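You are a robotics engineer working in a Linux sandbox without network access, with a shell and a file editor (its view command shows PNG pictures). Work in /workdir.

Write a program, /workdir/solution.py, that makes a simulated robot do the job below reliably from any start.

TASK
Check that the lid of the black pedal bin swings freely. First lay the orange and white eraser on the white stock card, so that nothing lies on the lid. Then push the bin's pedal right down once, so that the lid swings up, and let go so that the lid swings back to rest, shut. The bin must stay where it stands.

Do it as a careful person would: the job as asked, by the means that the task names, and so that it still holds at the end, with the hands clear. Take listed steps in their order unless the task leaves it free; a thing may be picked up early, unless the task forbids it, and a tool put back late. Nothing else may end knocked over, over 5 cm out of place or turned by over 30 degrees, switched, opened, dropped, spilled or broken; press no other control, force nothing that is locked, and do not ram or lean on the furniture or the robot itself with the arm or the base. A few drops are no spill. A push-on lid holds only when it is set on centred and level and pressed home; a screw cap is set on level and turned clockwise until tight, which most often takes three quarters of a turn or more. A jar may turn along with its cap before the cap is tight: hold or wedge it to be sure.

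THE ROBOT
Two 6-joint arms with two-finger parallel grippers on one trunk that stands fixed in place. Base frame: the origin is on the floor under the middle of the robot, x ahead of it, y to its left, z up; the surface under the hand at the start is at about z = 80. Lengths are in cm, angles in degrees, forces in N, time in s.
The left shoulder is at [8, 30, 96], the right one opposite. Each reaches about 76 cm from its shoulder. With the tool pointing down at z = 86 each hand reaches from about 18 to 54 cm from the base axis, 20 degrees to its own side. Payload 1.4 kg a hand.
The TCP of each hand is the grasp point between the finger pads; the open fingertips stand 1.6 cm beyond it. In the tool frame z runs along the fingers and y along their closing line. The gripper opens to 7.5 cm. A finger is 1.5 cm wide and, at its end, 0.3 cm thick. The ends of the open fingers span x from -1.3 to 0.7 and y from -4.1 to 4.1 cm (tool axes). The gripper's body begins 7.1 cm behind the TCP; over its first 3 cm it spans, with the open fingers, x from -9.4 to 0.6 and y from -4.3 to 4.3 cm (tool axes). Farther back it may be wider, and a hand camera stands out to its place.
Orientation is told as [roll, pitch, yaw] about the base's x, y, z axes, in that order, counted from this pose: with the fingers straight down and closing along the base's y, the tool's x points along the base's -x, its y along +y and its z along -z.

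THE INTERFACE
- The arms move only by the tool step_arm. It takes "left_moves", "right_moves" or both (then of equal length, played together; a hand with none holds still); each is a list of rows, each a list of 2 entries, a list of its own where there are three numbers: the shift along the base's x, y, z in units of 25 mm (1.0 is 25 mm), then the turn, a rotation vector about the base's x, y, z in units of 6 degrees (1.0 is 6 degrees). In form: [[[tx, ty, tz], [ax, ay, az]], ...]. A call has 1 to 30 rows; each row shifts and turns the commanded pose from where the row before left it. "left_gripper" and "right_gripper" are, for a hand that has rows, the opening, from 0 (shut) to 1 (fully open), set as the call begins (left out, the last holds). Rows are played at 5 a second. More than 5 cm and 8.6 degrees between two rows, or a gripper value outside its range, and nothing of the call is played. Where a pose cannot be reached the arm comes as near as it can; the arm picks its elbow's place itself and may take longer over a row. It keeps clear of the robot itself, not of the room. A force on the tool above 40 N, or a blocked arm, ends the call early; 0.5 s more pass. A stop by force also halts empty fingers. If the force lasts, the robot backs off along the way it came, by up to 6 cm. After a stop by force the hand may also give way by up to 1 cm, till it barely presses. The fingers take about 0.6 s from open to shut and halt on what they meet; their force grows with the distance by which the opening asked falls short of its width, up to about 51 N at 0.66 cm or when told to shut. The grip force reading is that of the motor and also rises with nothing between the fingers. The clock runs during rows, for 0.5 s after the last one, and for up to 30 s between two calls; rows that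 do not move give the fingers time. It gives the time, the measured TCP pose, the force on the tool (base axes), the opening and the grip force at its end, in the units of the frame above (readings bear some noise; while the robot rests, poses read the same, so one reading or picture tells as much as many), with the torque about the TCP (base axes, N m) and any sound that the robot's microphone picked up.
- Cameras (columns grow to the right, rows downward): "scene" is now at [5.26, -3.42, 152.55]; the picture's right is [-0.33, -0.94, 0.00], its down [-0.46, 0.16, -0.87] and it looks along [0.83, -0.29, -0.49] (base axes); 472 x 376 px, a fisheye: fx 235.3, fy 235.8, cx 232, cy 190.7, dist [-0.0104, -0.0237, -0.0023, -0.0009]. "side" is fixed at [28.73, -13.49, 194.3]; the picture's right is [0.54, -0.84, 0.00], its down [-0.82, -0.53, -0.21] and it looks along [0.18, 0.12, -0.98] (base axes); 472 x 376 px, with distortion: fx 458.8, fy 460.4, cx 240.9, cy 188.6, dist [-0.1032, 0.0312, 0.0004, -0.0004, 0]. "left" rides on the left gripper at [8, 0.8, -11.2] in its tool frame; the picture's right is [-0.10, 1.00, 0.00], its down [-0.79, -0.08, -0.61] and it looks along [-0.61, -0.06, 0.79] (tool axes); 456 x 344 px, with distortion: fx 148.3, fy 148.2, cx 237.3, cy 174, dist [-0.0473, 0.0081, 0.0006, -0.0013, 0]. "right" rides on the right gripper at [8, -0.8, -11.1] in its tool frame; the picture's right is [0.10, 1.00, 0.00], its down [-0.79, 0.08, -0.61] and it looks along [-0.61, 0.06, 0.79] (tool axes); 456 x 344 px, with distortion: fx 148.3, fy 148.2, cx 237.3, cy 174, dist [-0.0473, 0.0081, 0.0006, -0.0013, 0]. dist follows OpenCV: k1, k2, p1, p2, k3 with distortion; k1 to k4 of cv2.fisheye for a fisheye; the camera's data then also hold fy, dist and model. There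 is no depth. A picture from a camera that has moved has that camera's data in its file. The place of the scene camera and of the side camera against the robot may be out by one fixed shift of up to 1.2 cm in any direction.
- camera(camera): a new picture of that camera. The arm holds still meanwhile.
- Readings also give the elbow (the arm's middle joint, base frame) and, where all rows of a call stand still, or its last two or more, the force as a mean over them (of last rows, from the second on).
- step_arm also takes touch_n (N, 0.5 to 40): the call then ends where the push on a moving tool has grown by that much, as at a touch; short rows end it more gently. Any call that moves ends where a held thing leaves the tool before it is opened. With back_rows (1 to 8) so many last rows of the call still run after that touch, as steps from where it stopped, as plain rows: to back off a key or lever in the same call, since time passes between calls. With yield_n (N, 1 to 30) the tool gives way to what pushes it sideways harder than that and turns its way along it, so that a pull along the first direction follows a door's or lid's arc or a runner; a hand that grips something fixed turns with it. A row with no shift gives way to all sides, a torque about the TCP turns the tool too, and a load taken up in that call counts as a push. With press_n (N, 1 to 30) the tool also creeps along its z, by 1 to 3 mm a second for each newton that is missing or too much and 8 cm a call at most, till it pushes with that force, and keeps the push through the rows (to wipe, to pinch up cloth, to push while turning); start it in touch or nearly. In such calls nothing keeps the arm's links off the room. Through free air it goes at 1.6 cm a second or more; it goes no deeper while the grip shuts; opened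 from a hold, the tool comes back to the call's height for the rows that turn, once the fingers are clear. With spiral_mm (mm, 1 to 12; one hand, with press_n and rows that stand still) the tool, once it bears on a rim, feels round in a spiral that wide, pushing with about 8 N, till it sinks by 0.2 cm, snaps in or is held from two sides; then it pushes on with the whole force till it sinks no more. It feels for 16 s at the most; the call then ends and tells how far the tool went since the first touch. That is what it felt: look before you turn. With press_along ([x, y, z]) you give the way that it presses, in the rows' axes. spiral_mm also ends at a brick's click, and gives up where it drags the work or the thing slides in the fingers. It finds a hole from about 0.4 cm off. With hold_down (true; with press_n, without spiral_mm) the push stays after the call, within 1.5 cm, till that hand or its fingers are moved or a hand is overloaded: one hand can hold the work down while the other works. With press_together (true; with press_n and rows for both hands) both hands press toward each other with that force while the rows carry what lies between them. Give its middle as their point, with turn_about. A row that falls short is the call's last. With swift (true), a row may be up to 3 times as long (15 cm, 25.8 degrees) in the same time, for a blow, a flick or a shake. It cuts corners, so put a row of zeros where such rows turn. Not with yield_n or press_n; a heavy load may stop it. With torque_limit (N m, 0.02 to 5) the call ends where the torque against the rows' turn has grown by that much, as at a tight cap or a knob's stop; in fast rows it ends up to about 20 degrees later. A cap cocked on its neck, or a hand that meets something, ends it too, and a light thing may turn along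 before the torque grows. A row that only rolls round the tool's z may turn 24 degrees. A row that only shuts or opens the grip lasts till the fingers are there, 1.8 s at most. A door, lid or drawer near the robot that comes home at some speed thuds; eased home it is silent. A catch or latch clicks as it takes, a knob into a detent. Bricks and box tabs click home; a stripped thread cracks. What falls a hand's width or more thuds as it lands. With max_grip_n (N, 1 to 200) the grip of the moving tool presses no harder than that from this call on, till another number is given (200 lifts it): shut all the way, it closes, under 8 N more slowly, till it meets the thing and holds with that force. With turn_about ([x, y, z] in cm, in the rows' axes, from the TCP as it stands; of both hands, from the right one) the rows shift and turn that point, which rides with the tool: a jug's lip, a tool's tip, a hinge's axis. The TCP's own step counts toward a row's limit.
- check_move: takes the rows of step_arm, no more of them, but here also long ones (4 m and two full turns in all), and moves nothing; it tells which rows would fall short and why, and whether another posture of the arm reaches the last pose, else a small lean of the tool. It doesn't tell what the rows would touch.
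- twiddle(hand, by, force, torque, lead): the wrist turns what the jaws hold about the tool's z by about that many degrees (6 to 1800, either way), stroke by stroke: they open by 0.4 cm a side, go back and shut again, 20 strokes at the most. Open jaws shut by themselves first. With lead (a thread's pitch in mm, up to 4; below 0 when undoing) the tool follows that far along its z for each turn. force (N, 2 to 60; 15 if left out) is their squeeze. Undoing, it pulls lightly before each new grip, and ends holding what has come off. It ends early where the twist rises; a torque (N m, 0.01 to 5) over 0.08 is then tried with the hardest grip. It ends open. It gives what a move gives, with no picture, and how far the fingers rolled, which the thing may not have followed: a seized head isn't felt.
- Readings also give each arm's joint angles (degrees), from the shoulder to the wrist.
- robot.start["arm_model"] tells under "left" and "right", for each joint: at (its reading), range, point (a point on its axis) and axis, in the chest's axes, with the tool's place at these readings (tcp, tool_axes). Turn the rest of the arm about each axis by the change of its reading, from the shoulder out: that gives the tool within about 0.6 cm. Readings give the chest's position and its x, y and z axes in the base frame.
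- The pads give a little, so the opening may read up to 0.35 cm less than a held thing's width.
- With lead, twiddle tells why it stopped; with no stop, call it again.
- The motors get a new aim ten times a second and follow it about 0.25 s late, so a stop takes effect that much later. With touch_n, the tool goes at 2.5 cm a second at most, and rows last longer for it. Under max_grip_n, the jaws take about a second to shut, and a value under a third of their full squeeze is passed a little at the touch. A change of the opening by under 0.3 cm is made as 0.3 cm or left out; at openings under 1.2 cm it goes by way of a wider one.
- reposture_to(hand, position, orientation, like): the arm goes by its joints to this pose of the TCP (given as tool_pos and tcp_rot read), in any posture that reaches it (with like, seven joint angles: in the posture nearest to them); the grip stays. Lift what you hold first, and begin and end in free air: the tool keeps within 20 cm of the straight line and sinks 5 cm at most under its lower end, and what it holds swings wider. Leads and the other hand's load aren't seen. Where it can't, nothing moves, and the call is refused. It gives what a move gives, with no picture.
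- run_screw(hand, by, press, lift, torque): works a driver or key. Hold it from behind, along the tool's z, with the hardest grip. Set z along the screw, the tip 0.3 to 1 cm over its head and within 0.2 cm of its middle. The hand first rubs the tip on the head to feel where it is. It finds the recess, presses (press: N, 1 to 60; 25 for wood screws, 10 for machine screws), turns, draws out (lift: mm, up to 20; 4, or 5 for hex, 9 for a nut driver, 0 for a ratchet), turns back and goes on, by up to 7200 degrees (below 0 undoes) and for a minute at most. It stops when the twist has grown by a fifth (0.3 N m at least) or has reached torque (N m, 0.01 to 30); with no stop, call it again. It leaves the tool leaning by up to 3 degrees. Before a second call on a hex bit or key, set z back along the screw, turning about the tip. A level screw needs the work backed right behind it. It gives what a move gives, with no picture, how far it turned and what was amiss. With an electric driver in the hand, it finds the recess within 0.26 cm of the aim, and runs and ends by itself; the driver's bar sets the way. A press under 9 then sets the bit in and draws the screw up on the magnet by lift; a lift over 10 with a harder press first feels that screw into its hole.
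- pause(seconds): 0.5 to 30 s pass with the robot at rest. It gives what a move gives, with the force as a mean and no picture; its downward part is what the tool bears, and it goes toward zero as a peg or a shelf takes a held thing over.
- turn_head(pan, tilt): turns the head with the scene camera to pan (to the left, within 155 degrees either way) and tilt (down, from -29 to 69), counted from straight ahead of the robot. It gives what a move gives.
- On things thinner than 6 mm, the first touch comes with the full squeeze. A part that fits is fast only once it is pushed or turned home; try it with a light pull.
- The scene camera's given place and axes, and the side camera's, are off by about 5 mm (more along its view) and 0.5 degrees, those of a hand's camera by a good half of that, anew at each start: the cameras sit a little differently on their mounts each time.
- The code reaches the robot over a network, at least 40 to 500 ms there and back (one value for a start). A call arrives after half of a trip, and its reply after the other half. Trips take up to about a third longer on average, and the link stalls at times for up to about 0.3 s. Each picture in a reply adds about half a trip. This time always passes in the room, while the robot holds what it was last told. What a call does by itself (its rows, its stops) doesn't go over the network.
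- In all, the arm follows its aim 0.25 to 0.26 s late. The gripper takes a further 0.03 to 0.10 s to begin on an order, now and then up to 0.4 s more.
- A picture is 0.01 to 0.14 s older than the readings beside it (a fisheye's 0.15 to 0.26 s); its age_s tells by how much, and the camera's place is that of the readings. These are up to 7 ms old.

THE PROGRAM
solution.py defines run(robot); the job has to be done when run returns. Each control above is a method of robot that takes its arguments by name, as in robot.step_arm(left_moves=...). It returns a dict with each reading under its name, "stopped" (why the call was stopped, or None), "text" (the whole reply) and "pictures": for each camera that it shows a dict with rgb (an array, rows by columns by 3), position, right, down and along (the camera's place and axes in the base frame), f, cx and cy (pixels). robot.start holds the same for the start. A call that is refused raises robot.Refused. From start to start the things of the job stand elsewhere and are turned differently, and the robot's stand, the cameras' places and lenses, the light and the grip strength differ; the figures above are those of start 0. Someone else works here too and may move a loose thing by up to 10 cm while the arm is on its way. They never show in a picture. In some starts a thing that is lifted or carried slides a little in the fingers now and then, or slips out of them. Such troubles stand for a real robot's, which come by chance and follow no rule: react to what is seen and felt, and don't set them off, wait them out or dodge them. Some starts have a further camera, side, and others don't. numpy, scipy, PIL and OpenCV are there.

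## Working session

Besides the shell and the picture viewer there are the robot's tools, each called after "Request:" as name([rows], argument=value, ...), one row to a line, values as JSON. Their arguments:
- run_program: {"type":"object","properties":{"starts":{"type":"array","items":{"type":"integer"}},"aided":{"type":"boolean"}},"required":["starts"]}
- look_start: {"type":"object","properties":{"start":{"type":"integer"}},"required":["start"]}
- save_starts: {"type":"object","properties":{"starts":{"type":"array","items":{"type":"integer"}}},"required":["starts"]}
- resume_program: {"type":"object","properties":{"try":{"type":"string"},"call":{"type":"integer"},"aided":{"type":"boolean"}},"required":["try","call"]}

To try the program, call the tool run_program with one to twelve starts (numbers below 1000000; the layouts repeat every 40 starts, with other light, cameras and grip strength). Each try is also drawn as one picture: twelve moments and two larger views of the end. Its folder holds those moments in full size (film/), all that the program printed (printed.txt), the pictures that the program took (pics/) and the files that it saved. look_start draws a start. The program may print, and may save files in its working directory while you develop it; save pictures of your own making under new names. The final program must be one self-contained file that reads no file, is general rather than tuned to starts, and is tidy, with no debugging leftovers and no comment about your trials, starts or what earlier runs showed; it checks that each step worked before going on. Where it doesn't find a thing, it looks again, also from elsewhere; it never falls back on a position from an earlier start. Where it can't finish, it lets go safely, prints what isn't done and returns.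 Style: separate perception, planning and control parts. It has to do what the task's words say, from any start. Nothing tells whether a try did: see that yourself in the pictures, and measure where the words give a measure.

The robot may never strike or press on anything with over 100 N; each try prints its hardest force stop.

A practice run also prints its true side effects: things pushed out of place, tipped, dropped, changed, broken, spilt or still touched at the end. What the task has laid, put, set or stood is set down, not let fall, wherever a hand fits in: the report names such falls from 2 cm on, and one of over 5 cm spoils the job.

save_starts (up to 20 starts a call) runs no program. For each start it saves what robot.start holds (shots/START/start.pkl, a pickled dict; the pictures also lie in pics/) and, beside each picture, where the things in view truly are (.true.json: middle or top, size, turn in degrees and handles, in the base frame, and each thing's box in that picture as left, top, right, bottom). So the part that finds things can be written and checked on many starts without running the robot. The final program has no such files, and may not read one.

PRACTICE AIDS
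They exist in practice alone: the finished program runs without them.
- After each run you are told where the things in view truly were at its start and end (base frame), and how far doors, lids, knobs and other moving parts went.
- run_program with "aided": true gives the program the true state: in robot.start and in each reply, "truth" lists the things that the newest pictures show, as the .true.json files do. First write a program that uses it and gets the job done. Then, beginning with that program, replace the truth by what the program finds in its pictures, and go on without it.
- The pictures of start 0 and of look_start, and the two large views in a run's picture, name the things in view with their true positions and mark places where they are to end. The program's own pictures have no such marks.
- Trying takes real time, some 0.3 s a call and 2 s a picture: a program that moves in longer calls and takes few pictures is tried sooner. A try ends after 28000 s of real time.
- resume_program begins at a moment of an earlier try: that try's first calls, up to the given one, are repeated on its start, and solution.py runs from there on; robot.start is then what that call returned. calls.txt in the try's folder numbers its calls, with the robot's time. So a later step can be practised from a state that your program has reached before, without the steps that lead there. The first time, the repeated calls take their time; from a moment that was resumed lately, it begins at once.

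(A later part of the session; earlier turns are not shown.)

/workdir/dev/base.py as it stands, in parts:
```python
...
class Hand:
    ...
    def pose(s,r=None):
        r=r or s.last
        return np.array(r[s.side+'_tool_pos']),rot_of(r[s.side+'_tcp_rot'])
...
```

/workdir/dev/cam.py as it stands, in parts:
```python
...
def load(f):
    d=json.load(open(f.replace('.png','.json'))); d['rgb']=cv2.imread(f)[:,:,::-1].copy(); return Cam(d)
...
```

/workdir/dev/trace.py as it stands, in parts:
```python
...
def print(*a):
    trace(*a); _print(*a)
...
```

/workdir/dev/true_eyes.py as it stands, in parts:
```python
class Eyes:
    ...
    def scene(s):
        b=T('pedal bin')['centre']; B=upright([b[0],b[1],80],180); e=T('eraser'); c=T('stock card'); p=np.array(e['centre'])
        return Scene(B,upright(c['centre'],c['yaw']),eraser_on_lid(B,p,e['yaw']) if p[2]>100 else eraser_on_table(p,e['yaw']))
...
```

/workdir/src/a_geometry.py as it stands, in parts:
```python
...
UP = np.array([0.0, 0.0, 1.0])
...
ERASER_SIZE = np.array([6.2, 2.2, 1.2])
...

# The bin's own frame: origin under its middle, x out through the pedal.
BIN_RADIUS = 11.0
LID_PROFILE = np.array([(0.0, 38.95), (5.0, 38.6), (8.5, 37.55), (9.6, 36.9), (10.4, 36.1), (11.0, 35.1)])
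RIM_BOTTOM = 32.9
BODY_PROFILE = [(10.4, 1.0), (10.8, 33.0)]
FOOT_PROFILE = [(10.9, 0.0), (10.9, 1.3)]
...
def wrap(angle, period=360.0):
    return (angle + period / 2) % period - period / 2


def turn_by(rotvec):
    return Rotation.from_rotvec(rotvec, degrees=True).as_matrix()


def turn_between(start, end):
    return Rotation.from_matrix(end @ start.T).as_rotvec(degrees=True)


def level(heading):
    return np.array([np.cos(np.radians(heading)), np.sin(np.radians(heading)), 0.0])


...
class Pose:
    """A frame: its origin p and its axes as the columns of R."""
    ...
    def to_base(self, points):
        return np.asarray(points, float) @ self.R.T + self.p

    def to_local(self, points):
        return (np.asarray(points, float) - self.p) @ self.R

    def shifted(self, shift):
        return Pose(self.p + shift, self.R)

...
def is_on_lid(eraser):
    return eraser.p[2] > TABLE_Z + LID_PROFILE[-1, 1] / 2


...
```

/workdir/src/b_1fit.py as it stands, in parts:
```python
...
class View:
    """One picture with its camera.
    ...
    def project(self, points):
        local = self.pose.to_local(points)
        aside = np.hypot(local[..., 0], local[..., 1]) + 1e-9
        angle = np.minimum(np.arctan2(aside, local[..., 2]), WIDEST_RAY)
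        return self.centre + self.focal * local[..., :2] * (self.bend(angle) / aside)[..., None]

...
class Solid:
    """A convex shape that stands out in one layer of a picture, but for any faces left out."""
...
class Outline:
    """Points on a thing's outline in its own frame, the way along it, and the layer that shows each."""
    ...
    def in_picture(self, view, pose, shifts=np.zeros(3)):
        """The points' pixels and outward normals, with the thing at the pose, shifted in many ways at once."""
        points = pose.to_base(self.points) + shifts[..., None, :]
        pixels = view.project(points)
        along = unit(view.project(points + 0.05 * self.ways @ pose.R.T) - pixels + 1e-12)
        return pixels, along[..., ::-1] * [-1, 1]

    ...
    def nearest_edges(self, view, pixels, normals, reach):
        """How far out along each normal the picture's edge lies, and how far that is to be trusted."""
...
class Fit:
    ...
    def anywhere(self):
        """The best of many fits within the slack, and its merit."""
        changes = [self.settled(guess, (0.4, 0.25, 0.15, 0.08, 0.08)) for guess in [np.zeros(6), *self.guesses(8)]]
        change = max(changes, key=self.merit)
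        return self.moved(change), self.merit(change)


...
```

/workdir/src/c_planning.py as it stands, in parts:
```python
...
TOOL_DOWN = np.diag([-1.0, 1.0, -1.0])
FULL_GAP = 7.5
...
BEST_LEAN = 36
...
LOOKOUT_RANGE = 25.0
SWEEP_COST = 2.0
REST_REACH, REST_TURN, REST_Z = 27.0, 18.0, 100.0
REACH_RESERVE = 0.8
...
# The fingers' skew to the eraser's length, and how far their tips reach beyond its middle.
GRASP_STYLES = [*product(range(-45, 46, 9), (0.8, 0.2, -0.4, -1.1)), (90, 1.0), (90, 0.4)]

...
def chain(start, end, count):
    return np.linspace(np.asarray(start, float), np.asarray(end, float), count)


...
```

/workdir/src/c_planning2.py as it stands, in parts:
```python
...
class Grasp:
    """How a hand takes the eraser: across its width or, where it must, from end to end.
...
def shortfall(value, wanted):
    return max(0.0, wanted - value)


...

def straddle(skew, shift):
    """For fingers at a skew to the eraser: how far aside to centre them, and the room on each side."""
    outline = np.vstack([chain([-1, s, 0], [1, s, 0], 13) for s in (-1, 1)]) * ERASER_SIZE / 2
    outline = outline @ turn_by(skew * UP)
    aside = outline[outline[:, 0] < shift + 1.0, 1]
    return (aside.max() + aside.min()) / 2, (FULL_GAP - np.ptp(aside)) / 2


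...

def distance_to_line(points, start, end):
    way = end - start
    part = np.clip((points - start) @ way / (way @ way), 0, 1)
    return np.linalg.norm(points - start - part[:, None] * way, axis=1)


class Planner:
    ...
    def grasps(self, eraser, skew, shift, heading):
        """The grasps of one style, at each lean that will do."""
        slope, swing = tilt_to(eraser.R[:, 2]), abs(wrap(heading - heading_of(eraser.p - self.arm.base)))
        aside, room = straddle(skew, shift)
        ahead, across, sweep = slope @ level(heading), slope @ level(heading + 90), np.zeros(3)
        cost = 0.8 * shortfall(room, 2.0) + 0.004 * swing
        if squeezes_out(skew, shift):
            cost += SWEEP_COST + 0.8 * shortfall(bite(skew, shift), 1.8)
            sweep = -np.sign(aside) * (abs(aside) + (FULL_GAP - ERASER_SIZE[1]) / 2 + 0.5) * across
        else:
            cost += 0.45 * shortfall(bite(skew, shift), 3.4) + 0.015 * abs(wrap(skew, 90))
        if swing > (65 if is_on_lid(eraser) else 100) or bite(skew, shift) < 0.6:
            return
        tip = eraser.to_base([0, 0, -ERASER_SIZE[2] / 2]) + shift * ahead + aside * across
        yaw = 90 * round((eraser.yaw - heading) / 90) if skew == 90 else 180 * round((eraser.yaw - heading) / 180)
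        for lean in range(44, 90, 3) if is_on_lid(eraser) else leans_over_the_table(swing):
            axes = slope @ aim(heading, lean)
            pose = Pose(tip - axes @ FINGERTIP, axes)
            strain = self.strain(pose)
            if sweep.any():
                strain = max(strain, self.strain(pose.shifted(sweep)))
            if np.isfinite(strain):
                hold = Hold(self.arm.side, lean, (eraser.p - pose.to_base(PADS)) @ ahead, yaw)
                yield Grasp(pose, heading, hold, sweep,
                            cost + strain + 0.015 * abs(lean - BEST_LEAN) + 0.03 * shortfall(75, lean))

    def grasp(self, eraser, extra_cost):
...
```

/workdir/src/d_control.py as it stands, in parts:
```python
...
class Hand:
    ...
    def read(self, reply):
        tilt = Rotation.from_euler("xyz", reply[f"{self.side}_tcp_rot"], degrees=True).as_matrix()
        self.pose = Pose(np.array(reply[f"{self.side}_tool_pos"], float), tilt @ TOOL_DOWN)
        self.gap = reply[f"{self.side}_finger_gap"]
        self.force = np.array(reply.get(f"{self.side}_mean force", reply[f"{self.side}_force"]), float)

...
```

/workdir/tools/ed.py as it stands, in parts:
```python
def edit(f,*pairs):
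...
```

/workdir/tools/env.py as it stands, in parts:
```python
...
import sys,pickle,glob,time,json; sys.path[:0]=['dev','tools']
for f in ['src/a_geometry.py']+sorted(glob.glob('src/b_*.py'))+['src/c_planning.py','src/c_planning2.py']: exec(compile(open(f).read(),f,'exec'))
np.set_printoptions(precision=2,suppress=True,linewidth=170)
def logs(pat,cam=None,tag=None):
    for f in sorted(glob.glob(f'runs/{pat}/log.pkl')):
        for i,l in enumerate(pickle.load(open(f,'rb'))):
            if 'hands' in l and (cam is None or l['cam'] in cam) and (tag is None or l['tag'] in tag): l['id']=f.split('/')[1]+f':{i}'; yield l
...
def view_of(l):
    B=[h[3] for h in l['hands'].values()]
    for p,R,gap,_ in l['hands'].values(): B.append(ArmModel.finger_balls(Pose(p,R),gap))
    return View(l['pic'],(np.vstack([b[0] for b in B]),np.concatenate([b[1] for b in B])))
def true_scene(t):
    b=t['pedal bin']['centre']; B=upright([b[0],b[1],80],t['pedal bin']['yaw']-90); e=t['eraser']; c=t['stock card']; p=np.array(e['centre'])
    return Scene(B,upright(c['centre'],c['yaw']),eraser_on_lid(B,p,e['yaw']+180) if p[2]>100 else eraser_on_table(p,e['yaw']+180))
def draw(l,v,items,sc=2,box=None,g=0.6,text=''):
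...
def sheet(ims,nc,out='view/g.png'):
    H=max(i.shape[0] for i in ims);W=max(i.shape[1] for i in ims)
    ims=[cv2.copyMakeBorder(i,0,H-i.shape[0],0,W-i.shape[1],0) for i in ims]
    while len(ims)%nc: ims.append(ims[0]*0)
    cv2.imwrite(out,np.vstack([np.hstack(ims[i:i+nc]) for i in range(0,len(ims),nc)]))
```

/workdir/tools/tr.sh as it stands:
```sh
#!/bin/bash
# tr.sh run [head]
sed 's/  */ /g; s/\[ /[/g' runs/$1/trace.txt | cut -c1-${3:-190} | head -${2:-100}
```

```bash
cd /workdir && for r in 010_start0 010_start3 010_start7; do echo $r; tools/tr.sh $r 14 200; done; python3 - <<'EOF'
exec(open('tools/env.py').read())
out=[]
for n in range(30):
    t={x['name']:x for x in json.load(open(glob.glob(f'shots/{n}/pics/*scene.true.json')[0]))} if False else None
    T={}
    for f in glob.glob(f'shots/{n}/pics/*.true.json'):
        d=json.load(open(f)); d=d if isinstance(d,list) else d.get('things',d)
        for x in d: T[x['name']]=x
    s=true_scene(T); d=(s.eraser.p-s.bin.p)[:2]
    out.append(f"{n}:bin{s.bin.p[:2]} d{d} r{np.linalg.norm(d):.1f} y{wrap(s.eraser.yaw,180):.0f}")
print('\n'.join(out))
EOF
```

```text
010_start0
 8.2 survey bin [60.3 -10.1 80. ] y-180 card [57.2 16. 80. ] y70 er [58.5 -8.6 119.4] y-24 E[58.0, -8.6, 119.4] y155.0 t4
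 8.2 choose_grasp left c1.1 h-24 l86 s0.8 W [57.8 -8.3 119.3] skew 0
 15.0 look_at_eraser bin turn [1.1 5.7 1.2] er [59.1 -8.4 119.1] y-23 E[58.0, -8.6, 119.4] y155.0 t4
 21.9 rise gap 7.5 E[58.0, -8.6, 119.4] y155.0 t4
Trying again: the eraser isn't where it was.
 26.7 survey bin [60.4 -10.1 80. ] y-180 card [57.2 16. 80. ] y70 er [58.6 -8.6 119.4] y-23 E[58.0, -8.6, 119.4] y155.0 t4
 26.7 choose_grasp right c1.2 h-23 l83 s0.8 W [57.9 -8.4 119.4] skew 0
 34.1 look_at_eraser bin turn [1.3 2.5 0.5] er [57.4 -8. 120.8] y-23 E[58.0, -8.6, 119.4] y155.0 t4
 39.0 look_at_eraser bin turn [1.7 2.2 0.4] er [57.9 -8.4 120.6] y-24 E[58.0, -8.6, 119.4] y155.0 t4
 48.7 land -0.19 free -0.4 [56.51 -7.36 120.4 ] lag[0.1 0.2 0.1] F[-2. -1. -1.] gap 7.5 E[58.0, -8.6, 119.4] y155.0 t4
 53.3 grip (0.0,) gap 2.13 E[58.2, -7.8, 119.4] y157.0 t4
 53.3 close_on right c1.6 h-24 l86 s-0.2 W [56.3 -7.7 120.6]
 55.9 rise gap 2.13 E[54.9, -9.4, 125.5] y157.0 t4
 63.9 look_at_card card [57.3 17.4 81.8] y70 E[55.1, 12.5, 88.8] y-139.0 t43
010_start3
 7.6 survey bin [62.1 -4.8 80. ] y180 card [51. 20.6 80. ] y76 er [63.6 -7.6 119.3] y-23 E[61.3, -7.9, 119.4] y156.0 t4
 7.6 choose_grasp right c2.9 h13 l83 s-1.1 W [60.8 -7.4 119.5] skew 36
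 13.8 look_at_eraser bin turn [-1.6 4. 0.1] er [62.6 -7.9 118.5] y-25 E[61.3, -7.9, 119.4] y156.0 t4
 18.4 rise gap 7.5 E[61.3, -7.9, 119.4] y156.0 t4
Trying again: the eraser isn't where it was.
 22.5 survey bin [62.1 -4.8 80. ] y180 card [51. 20.6 80. ] y76 er [63.6 -7.6 119.3] y-23 E[61.3, -7.9, 119.4] y156.0 t4
 22.5 choose_grasp right c3.3 h13 l83 s-1.1 W [59.9 -7.9 118.8] skew 36
 28.5 look_at_eraser bin turn [-1. 5.7 0.2] er [62.3 -8.1 118.4] y-23 E[61.3, -7.9, 119.4] y156.0 t4
 30.4 look_at_eraser bin turn [-0.9 5.5 0.3] er [62.4 -8. 118.8] y-24 E[61.3, -7.9, 119.4] y156.0 t4
 43.6 land -0.53 free -0.5 [59.51 -7.82 118.57] lag[0.4 0.1 0. ] F[-1. -0. -2.] gap 7.5 E[61.3, -7.9, 119.4] y156.0 t4
 48.4 grip (0.0,) gap 2.1 E[63.1, -7.3, 119.3] y-173.0 t4
 48.4 close_on right c3.1 h12 l86 s-1.1 W [59.6 -7.9 119.1]
 50.8 rise gap 2.1 E[59.7, -7.8, 125.2] y-172.0 t5
 56.5 look_at_card card [49.9 20.4 79.7] y75 E[50.2, 18.8, 89.8] y-129.0 t36
010_start7
 7.2 survey bin [55.4 -13.8 80. ] y180 card [44.7 5.5 80. ] y154 er [58.1 -12.5 119.3] y-84 E[57.8, -13.4, 119.4] y99.0 t4
 7.2 choose_grasp left c2.7 h-57 l89 s-1.1 W [57.3 -9.9 119.2] skew 27
Trying again: the eraser isn't where it was.
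 18.4 survey bin [55.4 -13.8 80. ] y180 card [44.7 5.6 80. ] y154 er [58.2 -12.5 119.3] y-84 E[57.8, -13.4, 119.4] y99.0 t4
 18.4 choose_grasp left c3.1 h-57 l89 s-1.1 W [57.3 -9.9 119.2] skew 27
Trying again: the eraser isn't where it was.
 29.6 survey bin [55.4 -13.8 80. ] y180 card [44.7 5.5 80. ] y154 er [58.2 -12.5 119.3] y-84 E[57.8, -13.4, 119.4] y99.0 t4
 29.6 choose_grasp left c3.5 h-57 l89 s-1.1 W [57.3 -9.9 119.2] skew 27
Trying again: the eraser isn't where it was.
 40.9 survey bin [55.4 -13.8 80. ] y180 card [44.7 5.5 80. ] y154 er [58.2 -12.5 119.3] y-84 E[57.8, -13.4, 119.4] y99.0 t4
 40.9 choose_grasp right c3.4 h60 l83 s-1.1 W [57.5 -15.2 119.5] skew -36
 47.7 look_at_eraser bin turn [-4.4 -0.7 0.1] er [57.2 -13.6 121.3] y-83 E[57.8, -13.4, 119.4] y99.0 t4
 49.2 look_at_eraser bin turn [-4. -1. 0.] er [57. -13.9 120.9] y-83 E[57.8, -13.4, 119.4] y99.0 t4
 56.6 land 0.22 free -0.4 [56.5 -16.5 121.42] lag[-0.1 -0.1 0.4] F[-6. 1. -4.] gap 7.5 E[57.8, -13.4, 119.4] y99.0 t4
0:bin[ 60. -10.] d[-2.   1.4] r2.4 y-25
1:bin[ 55. -10.] d[ 0.2 -2.3] r2.3 y71
2:bin[ 50. -15.] d[ 1.7 -2.8] r3.3 y1
3:bin[60. -5.] d[ 1.3 -2.9] r3.2 y-24
4:bin[ 55. -10.] d[-0.3 -2.1] r2.1 y-77
5:bin[ 55. -10.] d[-0.3  2.6] r2.6 y-53
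6:bin[ 55. -10.] d[-2.  -1.5] r2.5 y-4
7:bin[ 55. -15.] d[2.8 1.6] r3.2 y-81
8:bin[ 60. -10.] d[-0.2  0.7] r0.7 y21
9:bin[ 60. -10.] d[ 1.7 -0.2] r1.7 y-2
10:bin[ 50. -10.] d[-0.1 -1.1] r1.1 y-36
11:bin[ 50. -10.] d[ 2.8 -1.2] r3.0 y67
12:bin[ 60. -10.] d[ 1.6 -0.6] r1.7 y-30
13:bin[ 60. -15.] d[ 3.9 -1.2] r4.1 y89
14:bin[ 60. -10.] d[ 1.4 -0.2] r1.4 y14
15:bin[ 55. -10.] d[-0.5 -2.6] r2.6 y-62
16:bin[ 60. -10.] d[ 1.1 -1.6] r1.9 y-88
17:bin[60. -5.] d[0.8 2. ] r2.2 y42
18:bin[ 60. -15.] d[ 1.5 -0.1] r1.5 y47
19:bin[55. -5.] d[1.  3.9] r4.0 y6
20:bin[55. -5.] d[-3.4 -0.6] r3.5 y-71
21:bin[ 60. -10.] d[-2.2 -1.4] r2.6 y-27
22:bin[60. -5.] d[0.5 2.7] r2.7 y-17
23:bin[ 55. -10.] d[-0.9  0.3] r0.9 y-20
24:bin[50. -5.] d[-1.   2.6] r2.8 y-88
25:bin[ 50. -10.] d[ 2.  -2.3] r3.0 y-16
26:bin[55. -5.] d[1.3 0.9] r1.6 y13
27:bin[ 55. -15.] d[-0.1  2.6] r2.6 y-58
28:bin[ 55. -10.] d[1.9 2.9] r3.5 y-7
29:bin[ 55. -10.] d[-0.7  0.9] r1.1 y50
```

```bash
cd /workdir && cat > tools/y6.py <<'EOF'
exec(open('tools/env.py').read())
for l in logs('011_start[03]',cam=('left','right')):
    p,R,gap,_=l['hands'][l['cam']]; P=Pose(p,R); v=view_of(l)
    print(l['id'],l['cam'],l['tag'],gap,P.to_local(v.pose.p),turn_between(np.eye(3),R.T@v.pose.R),l['pic'].get('age_s'))
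EOF
python3 tools/y6.py
```

```text
011_start0:1 left look_at_lid 7.5 [  7.86   0.68 -11.1 ] [-28.37 -31.49  91.73] 0.024
011_start0:3 left look_at_eraser 7.5 [  7.85   0.67 -11.11] [-28.41 -31.4   91.76] 0.027
011_start0:4 left look_at_eraser 7.5 [  7.87   0.68 -11.07] [-28.42 -31.42  91.75] 0.05
011_start0:5 left look_at_card 2.11 [  7.86   0.65 -11.24] [-28.38 -31.38  91.8 ] 0.034
011_start0:7 left look_at_pedal 0.0 [  7.9    0.91 -11.24] [-28.42 -31.39  91.79] 0.018
011_start0:8 left look_at_pedal 0.0 [  7.86   0.88 -11.25] [-28.47 -31.37  91.83] 0.028
011_start3:1 right look_at_lid 7.5 [  7.96  -0.7  -11.05] [-30.53 -27.78  81.13] 0.091
011_start3:3 right look_at_eraser 7.5 [  7.91  -0.67 -11.06] [-30.45 -27.83  81.12] 0.102
011_start3:4 right look_at_eraser 7.5 [  7.92  -0.71 -11.1 ] [-30.47 -27.76  81.16] 0.111
011_start3:5 right look_at_card 2.13 [  7.88  -0.8  -11.12] [-30.52 -27.74  81.2 ] 0.098
011_start3:7 left look_at_pedal 0.0 [  7.92   0.74 -11.22] [-28.36 -31.42  91.88] 0.084
011_start3:8 left look_at_pedal 0.0 [  7.92   0.74 -11.27] [-28.37 -31.43  91.79] 0.092
```

```bash
cd /workdir && cat > tools/y7.py <<'EOF'
exec(open('tools/env.py').read())
from scipy.optimize import least_squares
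V=[]
for n in range(30):
    s=pickle.load(open(f'shots/{n}/start.pkl','rb'))
    for side in('left','right'):
        R=Rotation.from_euler('xyz',s[side+'_tcp_rot'],degrees=True).as_matrix()@TOOL_DOWN; P=Pose(np.array(s[side+'_tool_pos']),R)
        V.append((n,side,s['pictures'][side],View(s['pictures'][side],(np.zeros((1,3)),np.array([0.1]))),P))
def model(q):
    x0,x1,w,a0,a1,b,yi=q
    F=np.array([(x0,yi,1.6),(x1,yi,1.6),(x1,yi+w,1.6),(a0,yi,-1.0),(a1,yi,-1.0),(a1,yi+b,-1.0)])
    return [Solid(F*[1,s,1],'dark',30) for s in(-1,1)]
q=np.array([-0.5,0.4,0.3,-1.6,0.6,1.1,3.75])
for it in range(4):
    M=model(q); fits=[Fit(v,M,P,(0.3,0.3,0.4,0.01,0.01,0.01),P).anywhere() for n,side,pic,v,P in V]
    E=np.array([P.to_local(f[0].p) for f,(n,side,pic,v,P) in zip(fits,V)]); mer=np.array([f[1] for f in fits])
    print(it,q,'mean',E.mean(0),'sd',E.std(0),'merit',mer.mean(),np.sort(mer)[:5])
    # edge points
    pts=[]
    for f,(n,side,pic,v,P) in zip(fits,V):
        o=Outline.of(M,f[0],v); px,nr=o.in_picture(v,f[0]); m,t=o.nearest_edges(v,px,nr,np.full(len(px),4.0))
        k=(t>0.8)&(o.points[:,2]>-0.95); pts.append(((px+m[:,None]*nr)[k],Pose(f[0].p-P.R@E.mean(0),P.R),v))
    from matplotlib.path import Path
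    def res(q):
        M=model(q); out=[]
        for e,pose,v in pts[::3]:
            d=[]
            for s in M:
                c=v.project(pose.to_base(s.triangles.reshape(-1,3))); h=ConvexHull(c).equations
                d.append((e@h[:,:2].T+h[:,2]).max(1))
            d=np.array(d); out.append(d[np.abs(d).argmin(0),np.arange(len(e))])
        return np.concatenate(out+[(q-q0)*np.array([2,2,2,2,20,2,200])])
    q0=q.copy(); r=least_squares(res,q,loss='soft_l1',diff_step=1e-3); q=r.x; print(' rms',np.sqrt((r.fun**2).mean()))
ims=[]
for i in list(np.argsort(mer)[:6])+[0,1,2,3]:
    n,side,pic,v,P=V[i]; c=v.project(P.to_base([0,0,1.6])).astype(int); box=(c[0]-80,c[1]-20,c[0]+80,c[1]+40)
    ims.append(draw(dict(pic=pic,id=f'{n} {side} {mer[i]:.2f} {E[i]}'),v,[(M,fits[i][0],(0,255,0))],sc=4,g=0.5,box=box))
sheet(ims,2)
EOF
python3 tools/y7.py
```

```text
0 [-0.5   0.4   0.3  -1.6   0.6   1.1   3.75] mean [-0.15 -0.04  0.  ] sd [0.21 0.17 0.15] merit 0.45960146199164487 [0.37 0.38 0.38 0.39 0.4 ]Traceback (most recent call last):
  File "/workdir/tools/y7.py", line 23, in <module>
    from matplotlib.path import Path
ModuleNotFoundError: No module named 'matplotlib'
```

View /workdir/view/g.png

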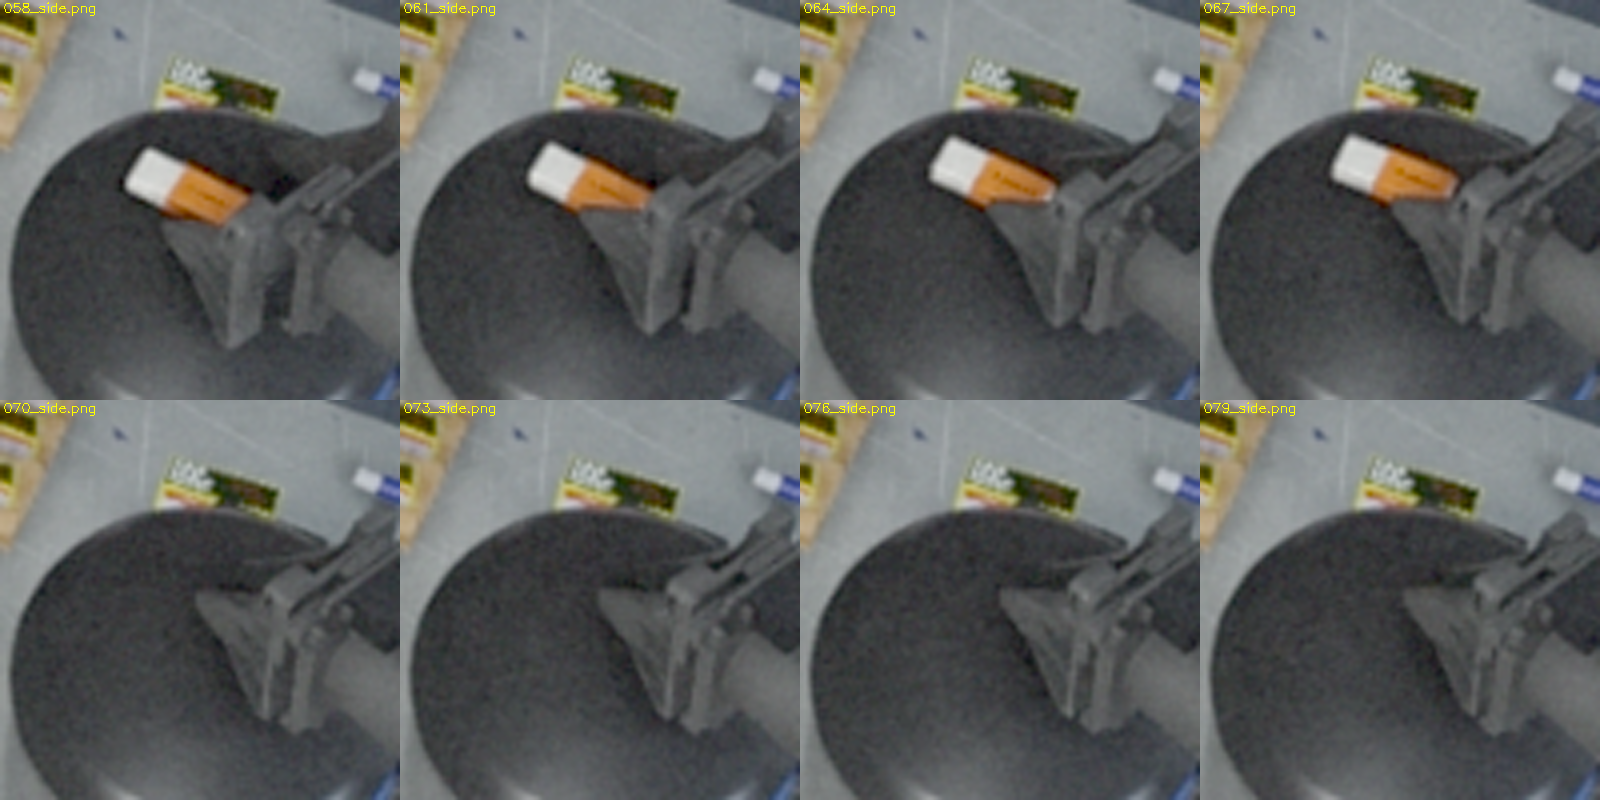

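```bash
cd /workdir && sed -i '/matplotlib/d' tools/y7.py && python3 tools/y7.py
```

```text
0 [-0.5   0.4   0.3  -1.6   0.6   1.1   3.75] mean [-0.15 -0.04  0.  ] sd [0.21 0.17 0.15] merit 0.45960146199164487 [0.37 0.38 0.38 0.39 0.4 ]
 rms 0.795893021684947
1 [-0.42  0.59  0.14 -2.59  0.39  0.87  3.78] mean [ 0.02 -0.05  0.01] sd [0.26 0.18 0.22] merit 0.5927997353277962 [0.49 0.49 0.53 0.55 0.55]
 rms 0.525267729642044
2 [-0.49  0.49  0.29 -2.55  0.47  0.8   3.78] mean [ 0.   -0.05 -0.01] sd [0.26 0.18 0.23] merit 0.5997852509729021 [0.5  0.52 0.54 0.55 0.56]
 rms 0.5354541507925631
3 [-0.37  0.5   0.28 -2.62  0.51  0.78  3.78] mean [-0.01 -0.04 -0.01] sd [0.26 0.18 0.23] merit 0.5911747124044286 [0.5  0.52 0.54 0.54 0.54]
 rms 0.5549869680666383
```

View /workdir/view/g.png

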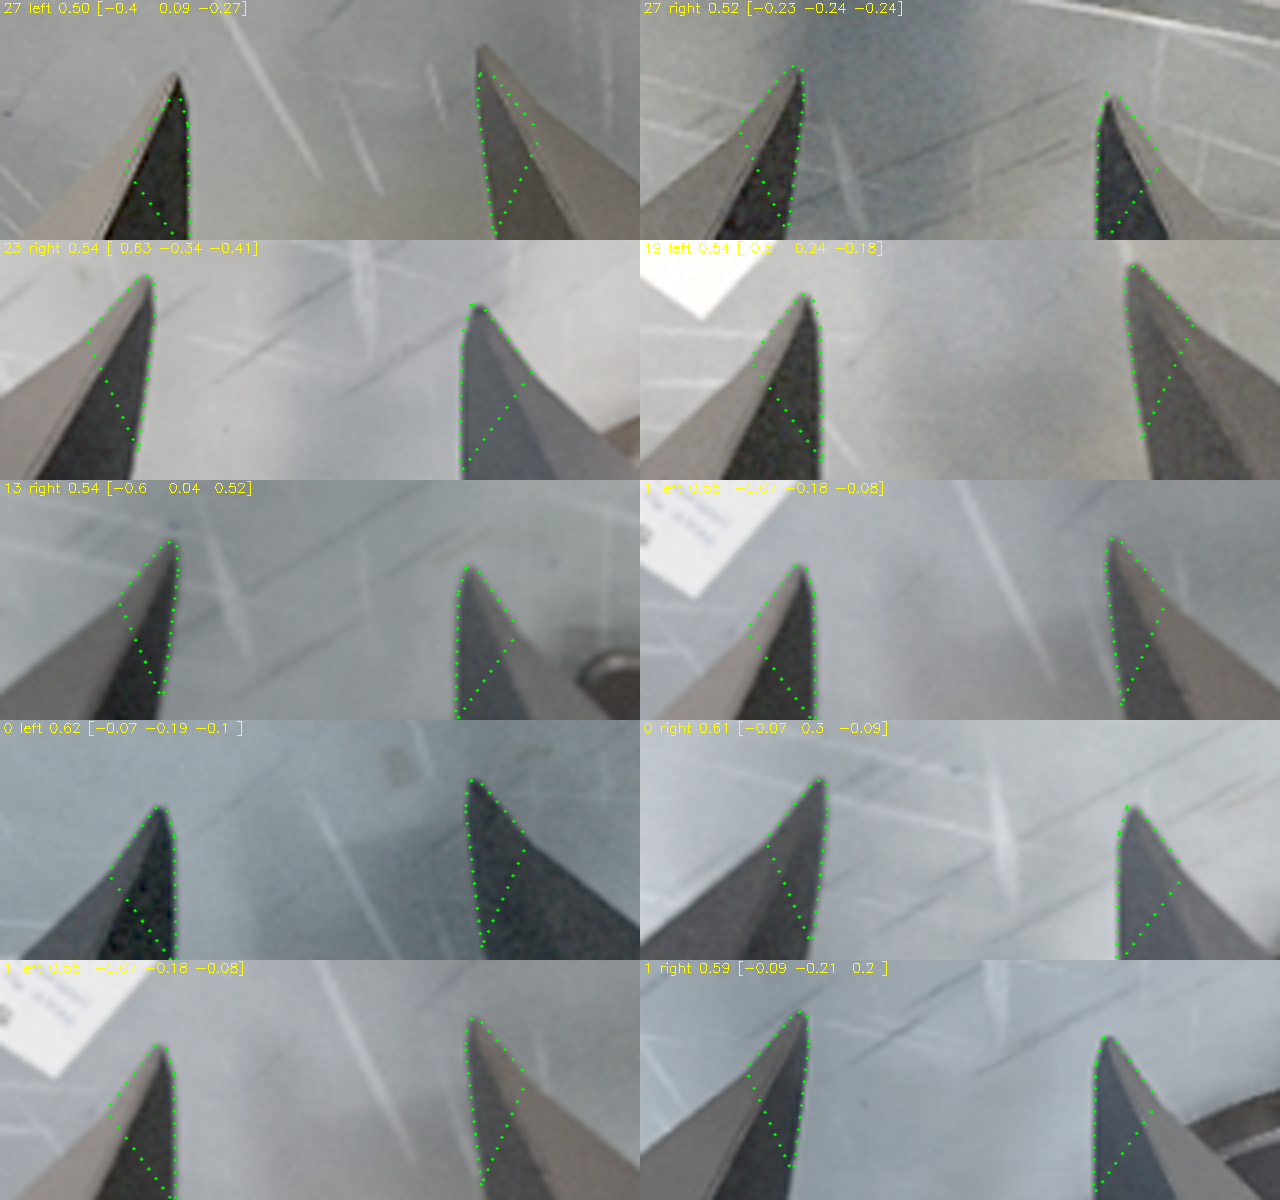

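```bash
cd /workdir && tools/tr.sh 011_start9 75 200 | sed -n '14,75p'
```

```text
 61.0 land 0.68 free -0.7 [60.22 -13.22 120.36] lag[-0. -0. 0.2] F[-4. -2. -3.] gap 7.5 E[59.9, -13.2, 119.4] y-178.0 t4
 61.0 straddle_eraser right c1.0 h18 l77 a0.1 W [60.3 -13.2 119.7]
 66.7 grip (0.0, 5) gap 2.18 E[60.0, -13.1, 119.4] y-164.0 t4
 68.8 grip (0.0, 25) gap 2.12 E[60.0, -13.1, 119.4] y-164.0 t4
 71.5 rise gap 2.12 E[53.7, -15.0, 125.8] y-164.0 t4
 84.1 grip (0.0, 5) gap 2.16 E[42.5, 14.3, 83.0] y-131.0 t33
 90.5 land 1.60 free 0.8 [43.08 15.47 83.12] lag[1. 0.7 1.3] F[-1. -1. 0.] gap 2.16 E[42.9, 14.8, 81.9] y-131.0 t26
 92.7 grip (0.6880000000000001,) gap 5.17 E[42.9, 14.9, 80.6] y-130.0 t0
 95.0 rise gap 5.17 E[42.9, 14.9, 80.6] y-130.0 t0
 95.0 release_on h51 l42 c1.4 [42.8 14.8 80.6] E[42.9, 14.9, 80.6] y-130.0 t0
 99.8 survey bin [60.9 -10.2 80. ] y-180 card [67.6 15.1 80. ] y92 er [43.7 14.8 80.6] y47 E[42.9, 14.9, 80.6] y-130.0 t0
 99.8 choose_grasp left c0.6 h47 l12 a-1.1 W [44.4 15.5 81.7] skew 0
 105.2 look_at_eraser bin turn [-0. 0. 0.1] er [43.2 14.1 80.1] y50 E[42.9, 14.9, 80.6] y-130.0 t0
 107.0 look_at_eraser bin turn [-0. 0. 0.1] er [43. 14. 80.3] y49 E[42.9, 14.9, 80.6] y-130.0 t0
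 119.8 land 0.52 free 0.2 [43.87 14.55 81.85] lag[0.3 -0.1 0.7] F[0. 2. 3.] gap 7.5 E[42.9, 14.9, 80.6] y-130.0 t0
 119.8 straddle_eraser left c0.7 h49 l12 a-1.1 W [43.6 14.8 81.3]
 125.5 grip (0.0, 5) gap 2.18 E[43.3, 14.5, 80.6] y-131.0 t0
 127.5 grip (0.0, 25) gap 2.12 E[43.2, 14.5, 80.6] y-131.0 t0
 129.8 rise gap 2.12 E[42.9, 14.6, 86.7] y-131.0 t1
 133.4 look_at_card card [66.8 15. 80.5] y93 tilt -36 a-1.4 E[65.4, 15.9, 88.7] y166.0 t32
 140.6 grip (0.0, 5) gap 2.18 E[66.9, 15.6, 83.4] y166.0 t32
 152.4 land 0.44 free 1.0 [68.92 14.49 82.49] lag[1. -0.2 1.6] F[-5. 1. 1.] gap 2.18 E[68.5, 15.2, 80.9] y165.0 t3
 !! 154.3 None None ["left hand out of reach, approached as far as the arm can: row 1 (row 1: the arm can't take that pose from this posture; short by 0.0 cm and 4.0 degrees)"]
 156.6 rise gap 5.19 E[68.5, 15.2, 80.7] y165.0 t0
Trying again: the left arm stopped: out of reach.
 157.9 look_at_card card [66.2 14.9 80.8] y94 tilt -35 a-1.4 E[68.5, 15.2, 80.7] y165.0 t0
 168.2 grip (0.0, 5) gap 0.0 E[68.5, 15.2, 80.7] y165.0 t0
 175.7 land 1.32 free -1.1 [67.98 14.36 83.66] lag[-0.5 0. -0.5] F[-2. 0. 1.] gap 0.0 E[69.3, 15.0, 80.7] y165.0 t0
 !! 177.6 None None ["left hand out of reach, approached as far as the arm can: row 1 (row 1: the arm can't take that pose from this posture; short by 0.0 cm and 3.0 degrees)"]
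 179.9 rise gap 2.99 E[69.3, 15.0, 80.7] y165.0 t0
Trying again: the left arm stopped: out of reach.
 190.5 grip (0.0, 5) gap 0.0 E[69.3, 15.0, 80.7] y165.0 t0
 199.5 land 0.15 free -1.2 [44. 7.25 81.79] lag[-0.6 0. -0.6] F[1. 1. 4.] gap 0.0 E[69.3, 15.0, 80.7] y165.0 t0
 201.8 grip (0.4,) gap 2.98 E[69.3, 15.0, 80.7] y165.0 t0
 204.1 rise gap 2.99 E[69.3, 15.0, 80.7] y165.0 t0
 204.1 release_on h28 l6 c0.6 [42.8 6.8 80.6] E[69.3, 15.0, 80.7] y165.0 t0
 207.3 survey bin [60.9 -10.2 80. ] y-180 card [67.2 15.3 80. ] y92 er [70.7 15.3 80.6] y-27 E[69.3, 15.0, 80.7] y165.0 t0
 207.3 choose_grasp left c1.6 h-27 l42 a1.4 W [69.1 16.1 81.5] skew 0
 213.4 look_at_eraser bin turn [-0. 0. 0.1] er [70.6 13.4 80.3] y-13 E[69.3, 15.0, 80.7] y165.0 t0
 215.3 look_at_eraser bin turn [-0. 0. 0.1] er [72.3 13.2 80.2] y-14 E[69.3, 14.9, 80.7] y165.0 t0
 217.0 look_at_eraser bin turn [-0. 0. 0.1] er [75. 12.3 80.2] y-13 E[69.3, 14.9, 80.7] y165.0 t0
 219.7 rise gap 7.5 E[69.0, 15.0, 80.7] y163.0 t0
Trying again: the left arm doesn't reach the eraser.
 223.8 survey bin [60.9 -10.2 80. ] y-180 card [66.9 15.4 80. ] y90 er [70.1 15.1 80.6] y-16 E[69.0, 15.0, 80.7] y163.0 t0
 223.8 choose_grasp left c1.4 h-7 l42 a0.7 W [69. 15.4 81.5] skew 9
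 230.2 look_at_eraser bin turn [-0. 0. 0.1] er [70.4 13.9 80.4] y-18 E[69.0, 15.0, 80.7] y163.0 t0
 231.9 look_at_eraser bin turn [-0. 0. 0.1] er [71.6 13.5 80.4] y-16 E[69.0, 15.0, 80.7] y163.0 t0
 242.7 land 1.22 free -0.5 [70.63 13.77 82.44] lag[-0.2 -0.4 0.1] F[-10. 2. 1.] gap 7.48 E[69.3, 14.8, 80.7] y162.0 t0
 242.7 straddle_eraser left c1.9 h-16 l42 a0.7 W [70.5 13.8 81.2]
 248.4 grip (0.0, 5) gap 2.18 E[69.4, 14.7, 80.7] y163.0 t1
 250.5 grip (0.0, 25) gap 2.12 E[69.4, 14.7, 80.7] y163.0 t1
 252.7 rise gap 2.12 E[66.5, 15.4, 84.9] y163.0 t1
 254.3 look_at_card card [66.3 14.7 80.7] y90 tilt 1 a0.7 E[63.4, 16.4, 84.1] y176.0 t7
 261.3 grip (0.0, 5) gap 2.16 E[63.8, 15.5, 82.0] y175.0 t6
 272.8 land 0.32 free -1.2 [66.2 14.43 82.52] lag[0. -0.2 -0.6] F[2. -1. -1.] gap 2.16 E[64.9, 15.2, 80.8] y175.0 t3
 275.0 grip (0.6880000000000001,) gap 5.17 E[64.9, 15.5, 80.7] y175.0 t0
 277.3 rise gap 5.17 E[64.7, 15.6, 80.7] y175.0 t0
 277.3 release_on h-4 l42 c0.8 [66.3 14.7 80.6] E[64.7, 15.6, 80.7] y175.0 t0
 281.2 survey bin [60.9 -10.2 80. ] y-180 card [67.8 15.6 80. ] y89 er [65.7 15.7 80.6] y-10 E[64.7, 15.6, 80.7] y175.0 t0
 281.2 choose_grasp left c0.3 h-1 l42 a-0.5 W [65.8 15.8 81.5] skew 9
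 287.2 look_at_eraser bin turn [-0. 0. 0.1] er [65.3 14.8 80.7] y-4 E[64.7, 15.6, 80.7] y175.0 t0
 288.9 look_at_eraser bin turn [-0. 0. 0.1] er [66.4 14.7 80.5] y0 E[64.7, 15.6, 80.7] y175.0 t0
```

```bash
cd /workdir && cp -r src /tmp/src_v2 && cat tools/ed.py && python3 - <<'EOF'
exec(open('tools/ed.py').read())
edit('src/a_geometry.py',
"RIM_BOTTOM = 32.9\n","CROWN_RADIUS = 4.5\nRIM_BOTTOM = 32.9\n",
"# The bin's own frame: origin under its middle, x out through the pedal.\n",
"# The bin's own frame: origin under its middle, x out through the pedal.\n# Beyond its crown the smooth lid is too steep for the eraser to stay on it.\n")
edit('src/c_planning.py',
"SWEEP_COST = 2.0\n","FINGER_ROOM, AIM_ERROR = 1.4, 0.6\nSWEEP_COST, SWEEP_END = 2.0, 3.9\n",
"(0.8, 0.2, -0.4, -1.1))","(0.8, 0.2, -0.4, -1.1, -1.7))")
edit('src/c_planning2.py',
("def straddle(skew, shift):","def distance_to_line("),
'''def straddle(skew, shift, wanted):
    """How far aside of the eraser's middle to centre the fingers, as near to wanted as may be; and their room."""
    outline = np.vstack([chain([-1, s, 0], [1, s, 0], 13) for s in (-1, 1)]) * ERASER_SIZE / 2
    outline = outline @ turn_by(skew * UP)
    aside = outline[outline[:, 0] < max(shift, -1.0) + 1.5, 1]
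    middle, room = (aside.max() + aside.min()) / 2, (FULL_GAP - np.ptp(aside)) / 2
    play = max(0.0, room - FINGER_ROOM)
    return float(np.clip(wanted, middle - play, middle + play)), room


def bite(skew, shift):
    """How far the fingertips reach past the corner of the eraser that they meet."""
    return shift + abs(ERASER_SIZE * [1, -1, 0] / 2 @ level(abs(skew)))


def tactic(skew, shift, place):
    """How to go at an eraser that lies so far ahead of and aside from the lid's middle.

    Gives how far aside of it the fingers come down, how far aside they then sweep, and the cost. They push it
    up the dome rather than down. Where they might miss its corner, they only sweep it into line.
    """
    askew, depth = abs(wrap(skew, 90)), bite(skew, shift)
    advance = bite(0, 0) - bite(askew, 0)
    if depth > 1.2 + 0.036 * askew:
        aside, room = straddle(skew, shift, np.clip(-place[1], -1.0, 1.0))
        sweep, drift, danger = 0.0, aside, 1.5
        cost = 0.45 * shortfall(depth, 3.4) + shortfall(depth, 2.0) + 0.015 * askew
    elif askew > 12 and depth > 0.6:
        way = -np.sign(skew)
        aside, room = straddle(skew, shift, way * FULL_GAP)
        sweep, drift, danger = way * SWEEP_END - aside, way * 0.026 * askew, 4.0
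        cost = SWEEP_COST + 0.8 * shortfall(depth, 1.8)
    else:
        return 0.0, 0.0, np.inf
    radius = np.hypot(place[0] + advance, abs(place[1] + drift) + AIM_ERROR)
    return aside, sweep, cost + 0.8 * shortfall(room, 2.0) + danger * shortfall(CROWN_RADIUS - 0.4, radius)


def distance_to_line(''',
("        aside, room = straddle(skew, shift)\n","        tip = eraser.to_base("),
'''        ahead, across = slope @ level(heading), slope @ level(heading + 90)
        place = is_on_lid(eraser) * (eraser.p - self.bin.p) @ np.column_stack([level(heading), level(heading + 90)])
        aside, sweep, cost = tactic(skew, shift, place)
        if swing > (65 if is_on_lid(eraser) else 100) or np.isinf(cost):
            return
        tip = eraser.to_base(''',
"""            if sweep.any():
                strain = max(strain, self.strain(pose.shifted(sweep)))
""","""            if sweep:
                strain = max(strain, self.strain(pose.shifted(sweep * across)))
""",
"""                yield Grasp(pose, heading, hold, sweep,
                            cost + strain + 0.015 * abs(lean - BEST_LEAN) + 0.03 * shortfall(75, lean))
""","""                awkward = 0.004 * swing + 0.015 * abs(lean - BEST_LEAN) + 0.03 * shortfall(75, lean)
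                yield Grasp(pose, heading, hold, sweep * across, cost + strain + awkward)
""")
EOF
sed -n '/def grasps/,/def grasp(/p' src/c_planning2.py; cat tools/p3.py
```

```text
def edit(f,*pairs):
    s=open(f).read()
    for a,b in zip(pairs[::2],pairs[1::2]):
        if isinstance(a,tuple):
            i=s.index(a[0]); j=s.index(a[1],i) if a[1] else len(s); s=s[:i]+b+s[j:]
        else:
            assert a in s,(f,a); s=s.replace(a,b)
    open(f,'w').write(s)
    def grasps(self, eraser, skew, shift, heading):
        """The grasps of one style, at each lean that will do."""
        slope, swing = tilt_to(eraser.R[:, 2]), abs(wrap(heading - heading_of(eraser.p - self.arm.base)))
        ahead, across = slope @ level(heading), slope @ level(heading + 90)
        place = is_on_lid(eraser) * (eraser.p - self.bin.p) @ np.column_stack([level(heading), level(heading + 90)])
        aside, sweep, cost = tactic(skew, shift, place)
        if swing > (65 if is_on_lid(eraser) else 100) or np.isinf(cost):
            return
        tip = eraser.to_base(        tip = eraser.to_base([0, 0, -ERASER_SIZE[2] / 2]) + shift * ahead + aside * across
        yaw = 90 * round((eraser.yaw - heading) / 90) if skew == 90 else 180 * round((eraser.yaw - heading) / 180)
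        for lean in range(44, 90, 3) if is_on_lid(eraser) else leans_over_the_table(swing):
            axes = slope @ aim(heading, lean)
            pose = Pose(tip - axes @ FINGERTIP, axes)
            strain = self.strain(pose)
            if sweep:
                strain = max(strain, self.strain(pose.shifted(sweep * across)))
            if np.isfinite(strain):
                hold = Hold(self.arm.side, lean, (eraser.p - pose.to_base(PADS)) @ ahead, yaw)
                awkward = 0.004 * swing + 0.015 * abs(lean - BEST_LEAN) + 0.03 * shortfall(75, lean)
                yield Grasp(pose, heading, hold, sweep * across, cost + strain + awkward)

    def grasp(self, eraser, extra_cost):
exec(open('tools/env.py').read())
from t2 import truth
from multiprocessing import Pool
st=pickle.load(open('shots/0/start.pkl','rb')); A={k:ArmModel(st,k) for k in('left','right')}
rest={k:A[k].balls(A[k].posture(A[k].rest),7.5) for k in A}
def one(s):
    S=true_scene(truth(s)); out=f'{s:2}'; t0=time.time()
    for k,o in(('left','right'),('right','left')):
        P=Planner(A[k],S.bin,rest[o]); g=P.grasp(S.eraser,lambda g:0)
        if not g: out+=' | -'.ljust(62); continue
        lo=P.lookout(g,np.array([5.3,-3.4,152.5])); c=lo.to_base(A[k].camera_in_tool); ce,ra=joined([A[k].balls(A[k].posture(lo),7.5),A[k].finger_balls(lo,7.5)])
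        out+=f" | c{g.cost:.1f} sk{wrap(g.heading-S.eraser.yaw,180):.0f} l{g.hold.lean} a{g.hold.ahead:.1f} y{g.hold.yaw} {'SW' if g.sweep.any() else ''} rng{np.hypot(*(c-S.bin.p)[:2]):.0f} los{(distance_to_line(ce,np.array([5.3,-3.4,152.5]),g.pose.p)-ra).min():.0f} rt{len(P.route(A[k].rest,lo,-99) or [])}".ljust(62)
    return out+f'{time.time()-t0:.1f}'
with Pool(2) as p: print('\n'.join(p.map(one,range(30))))
```

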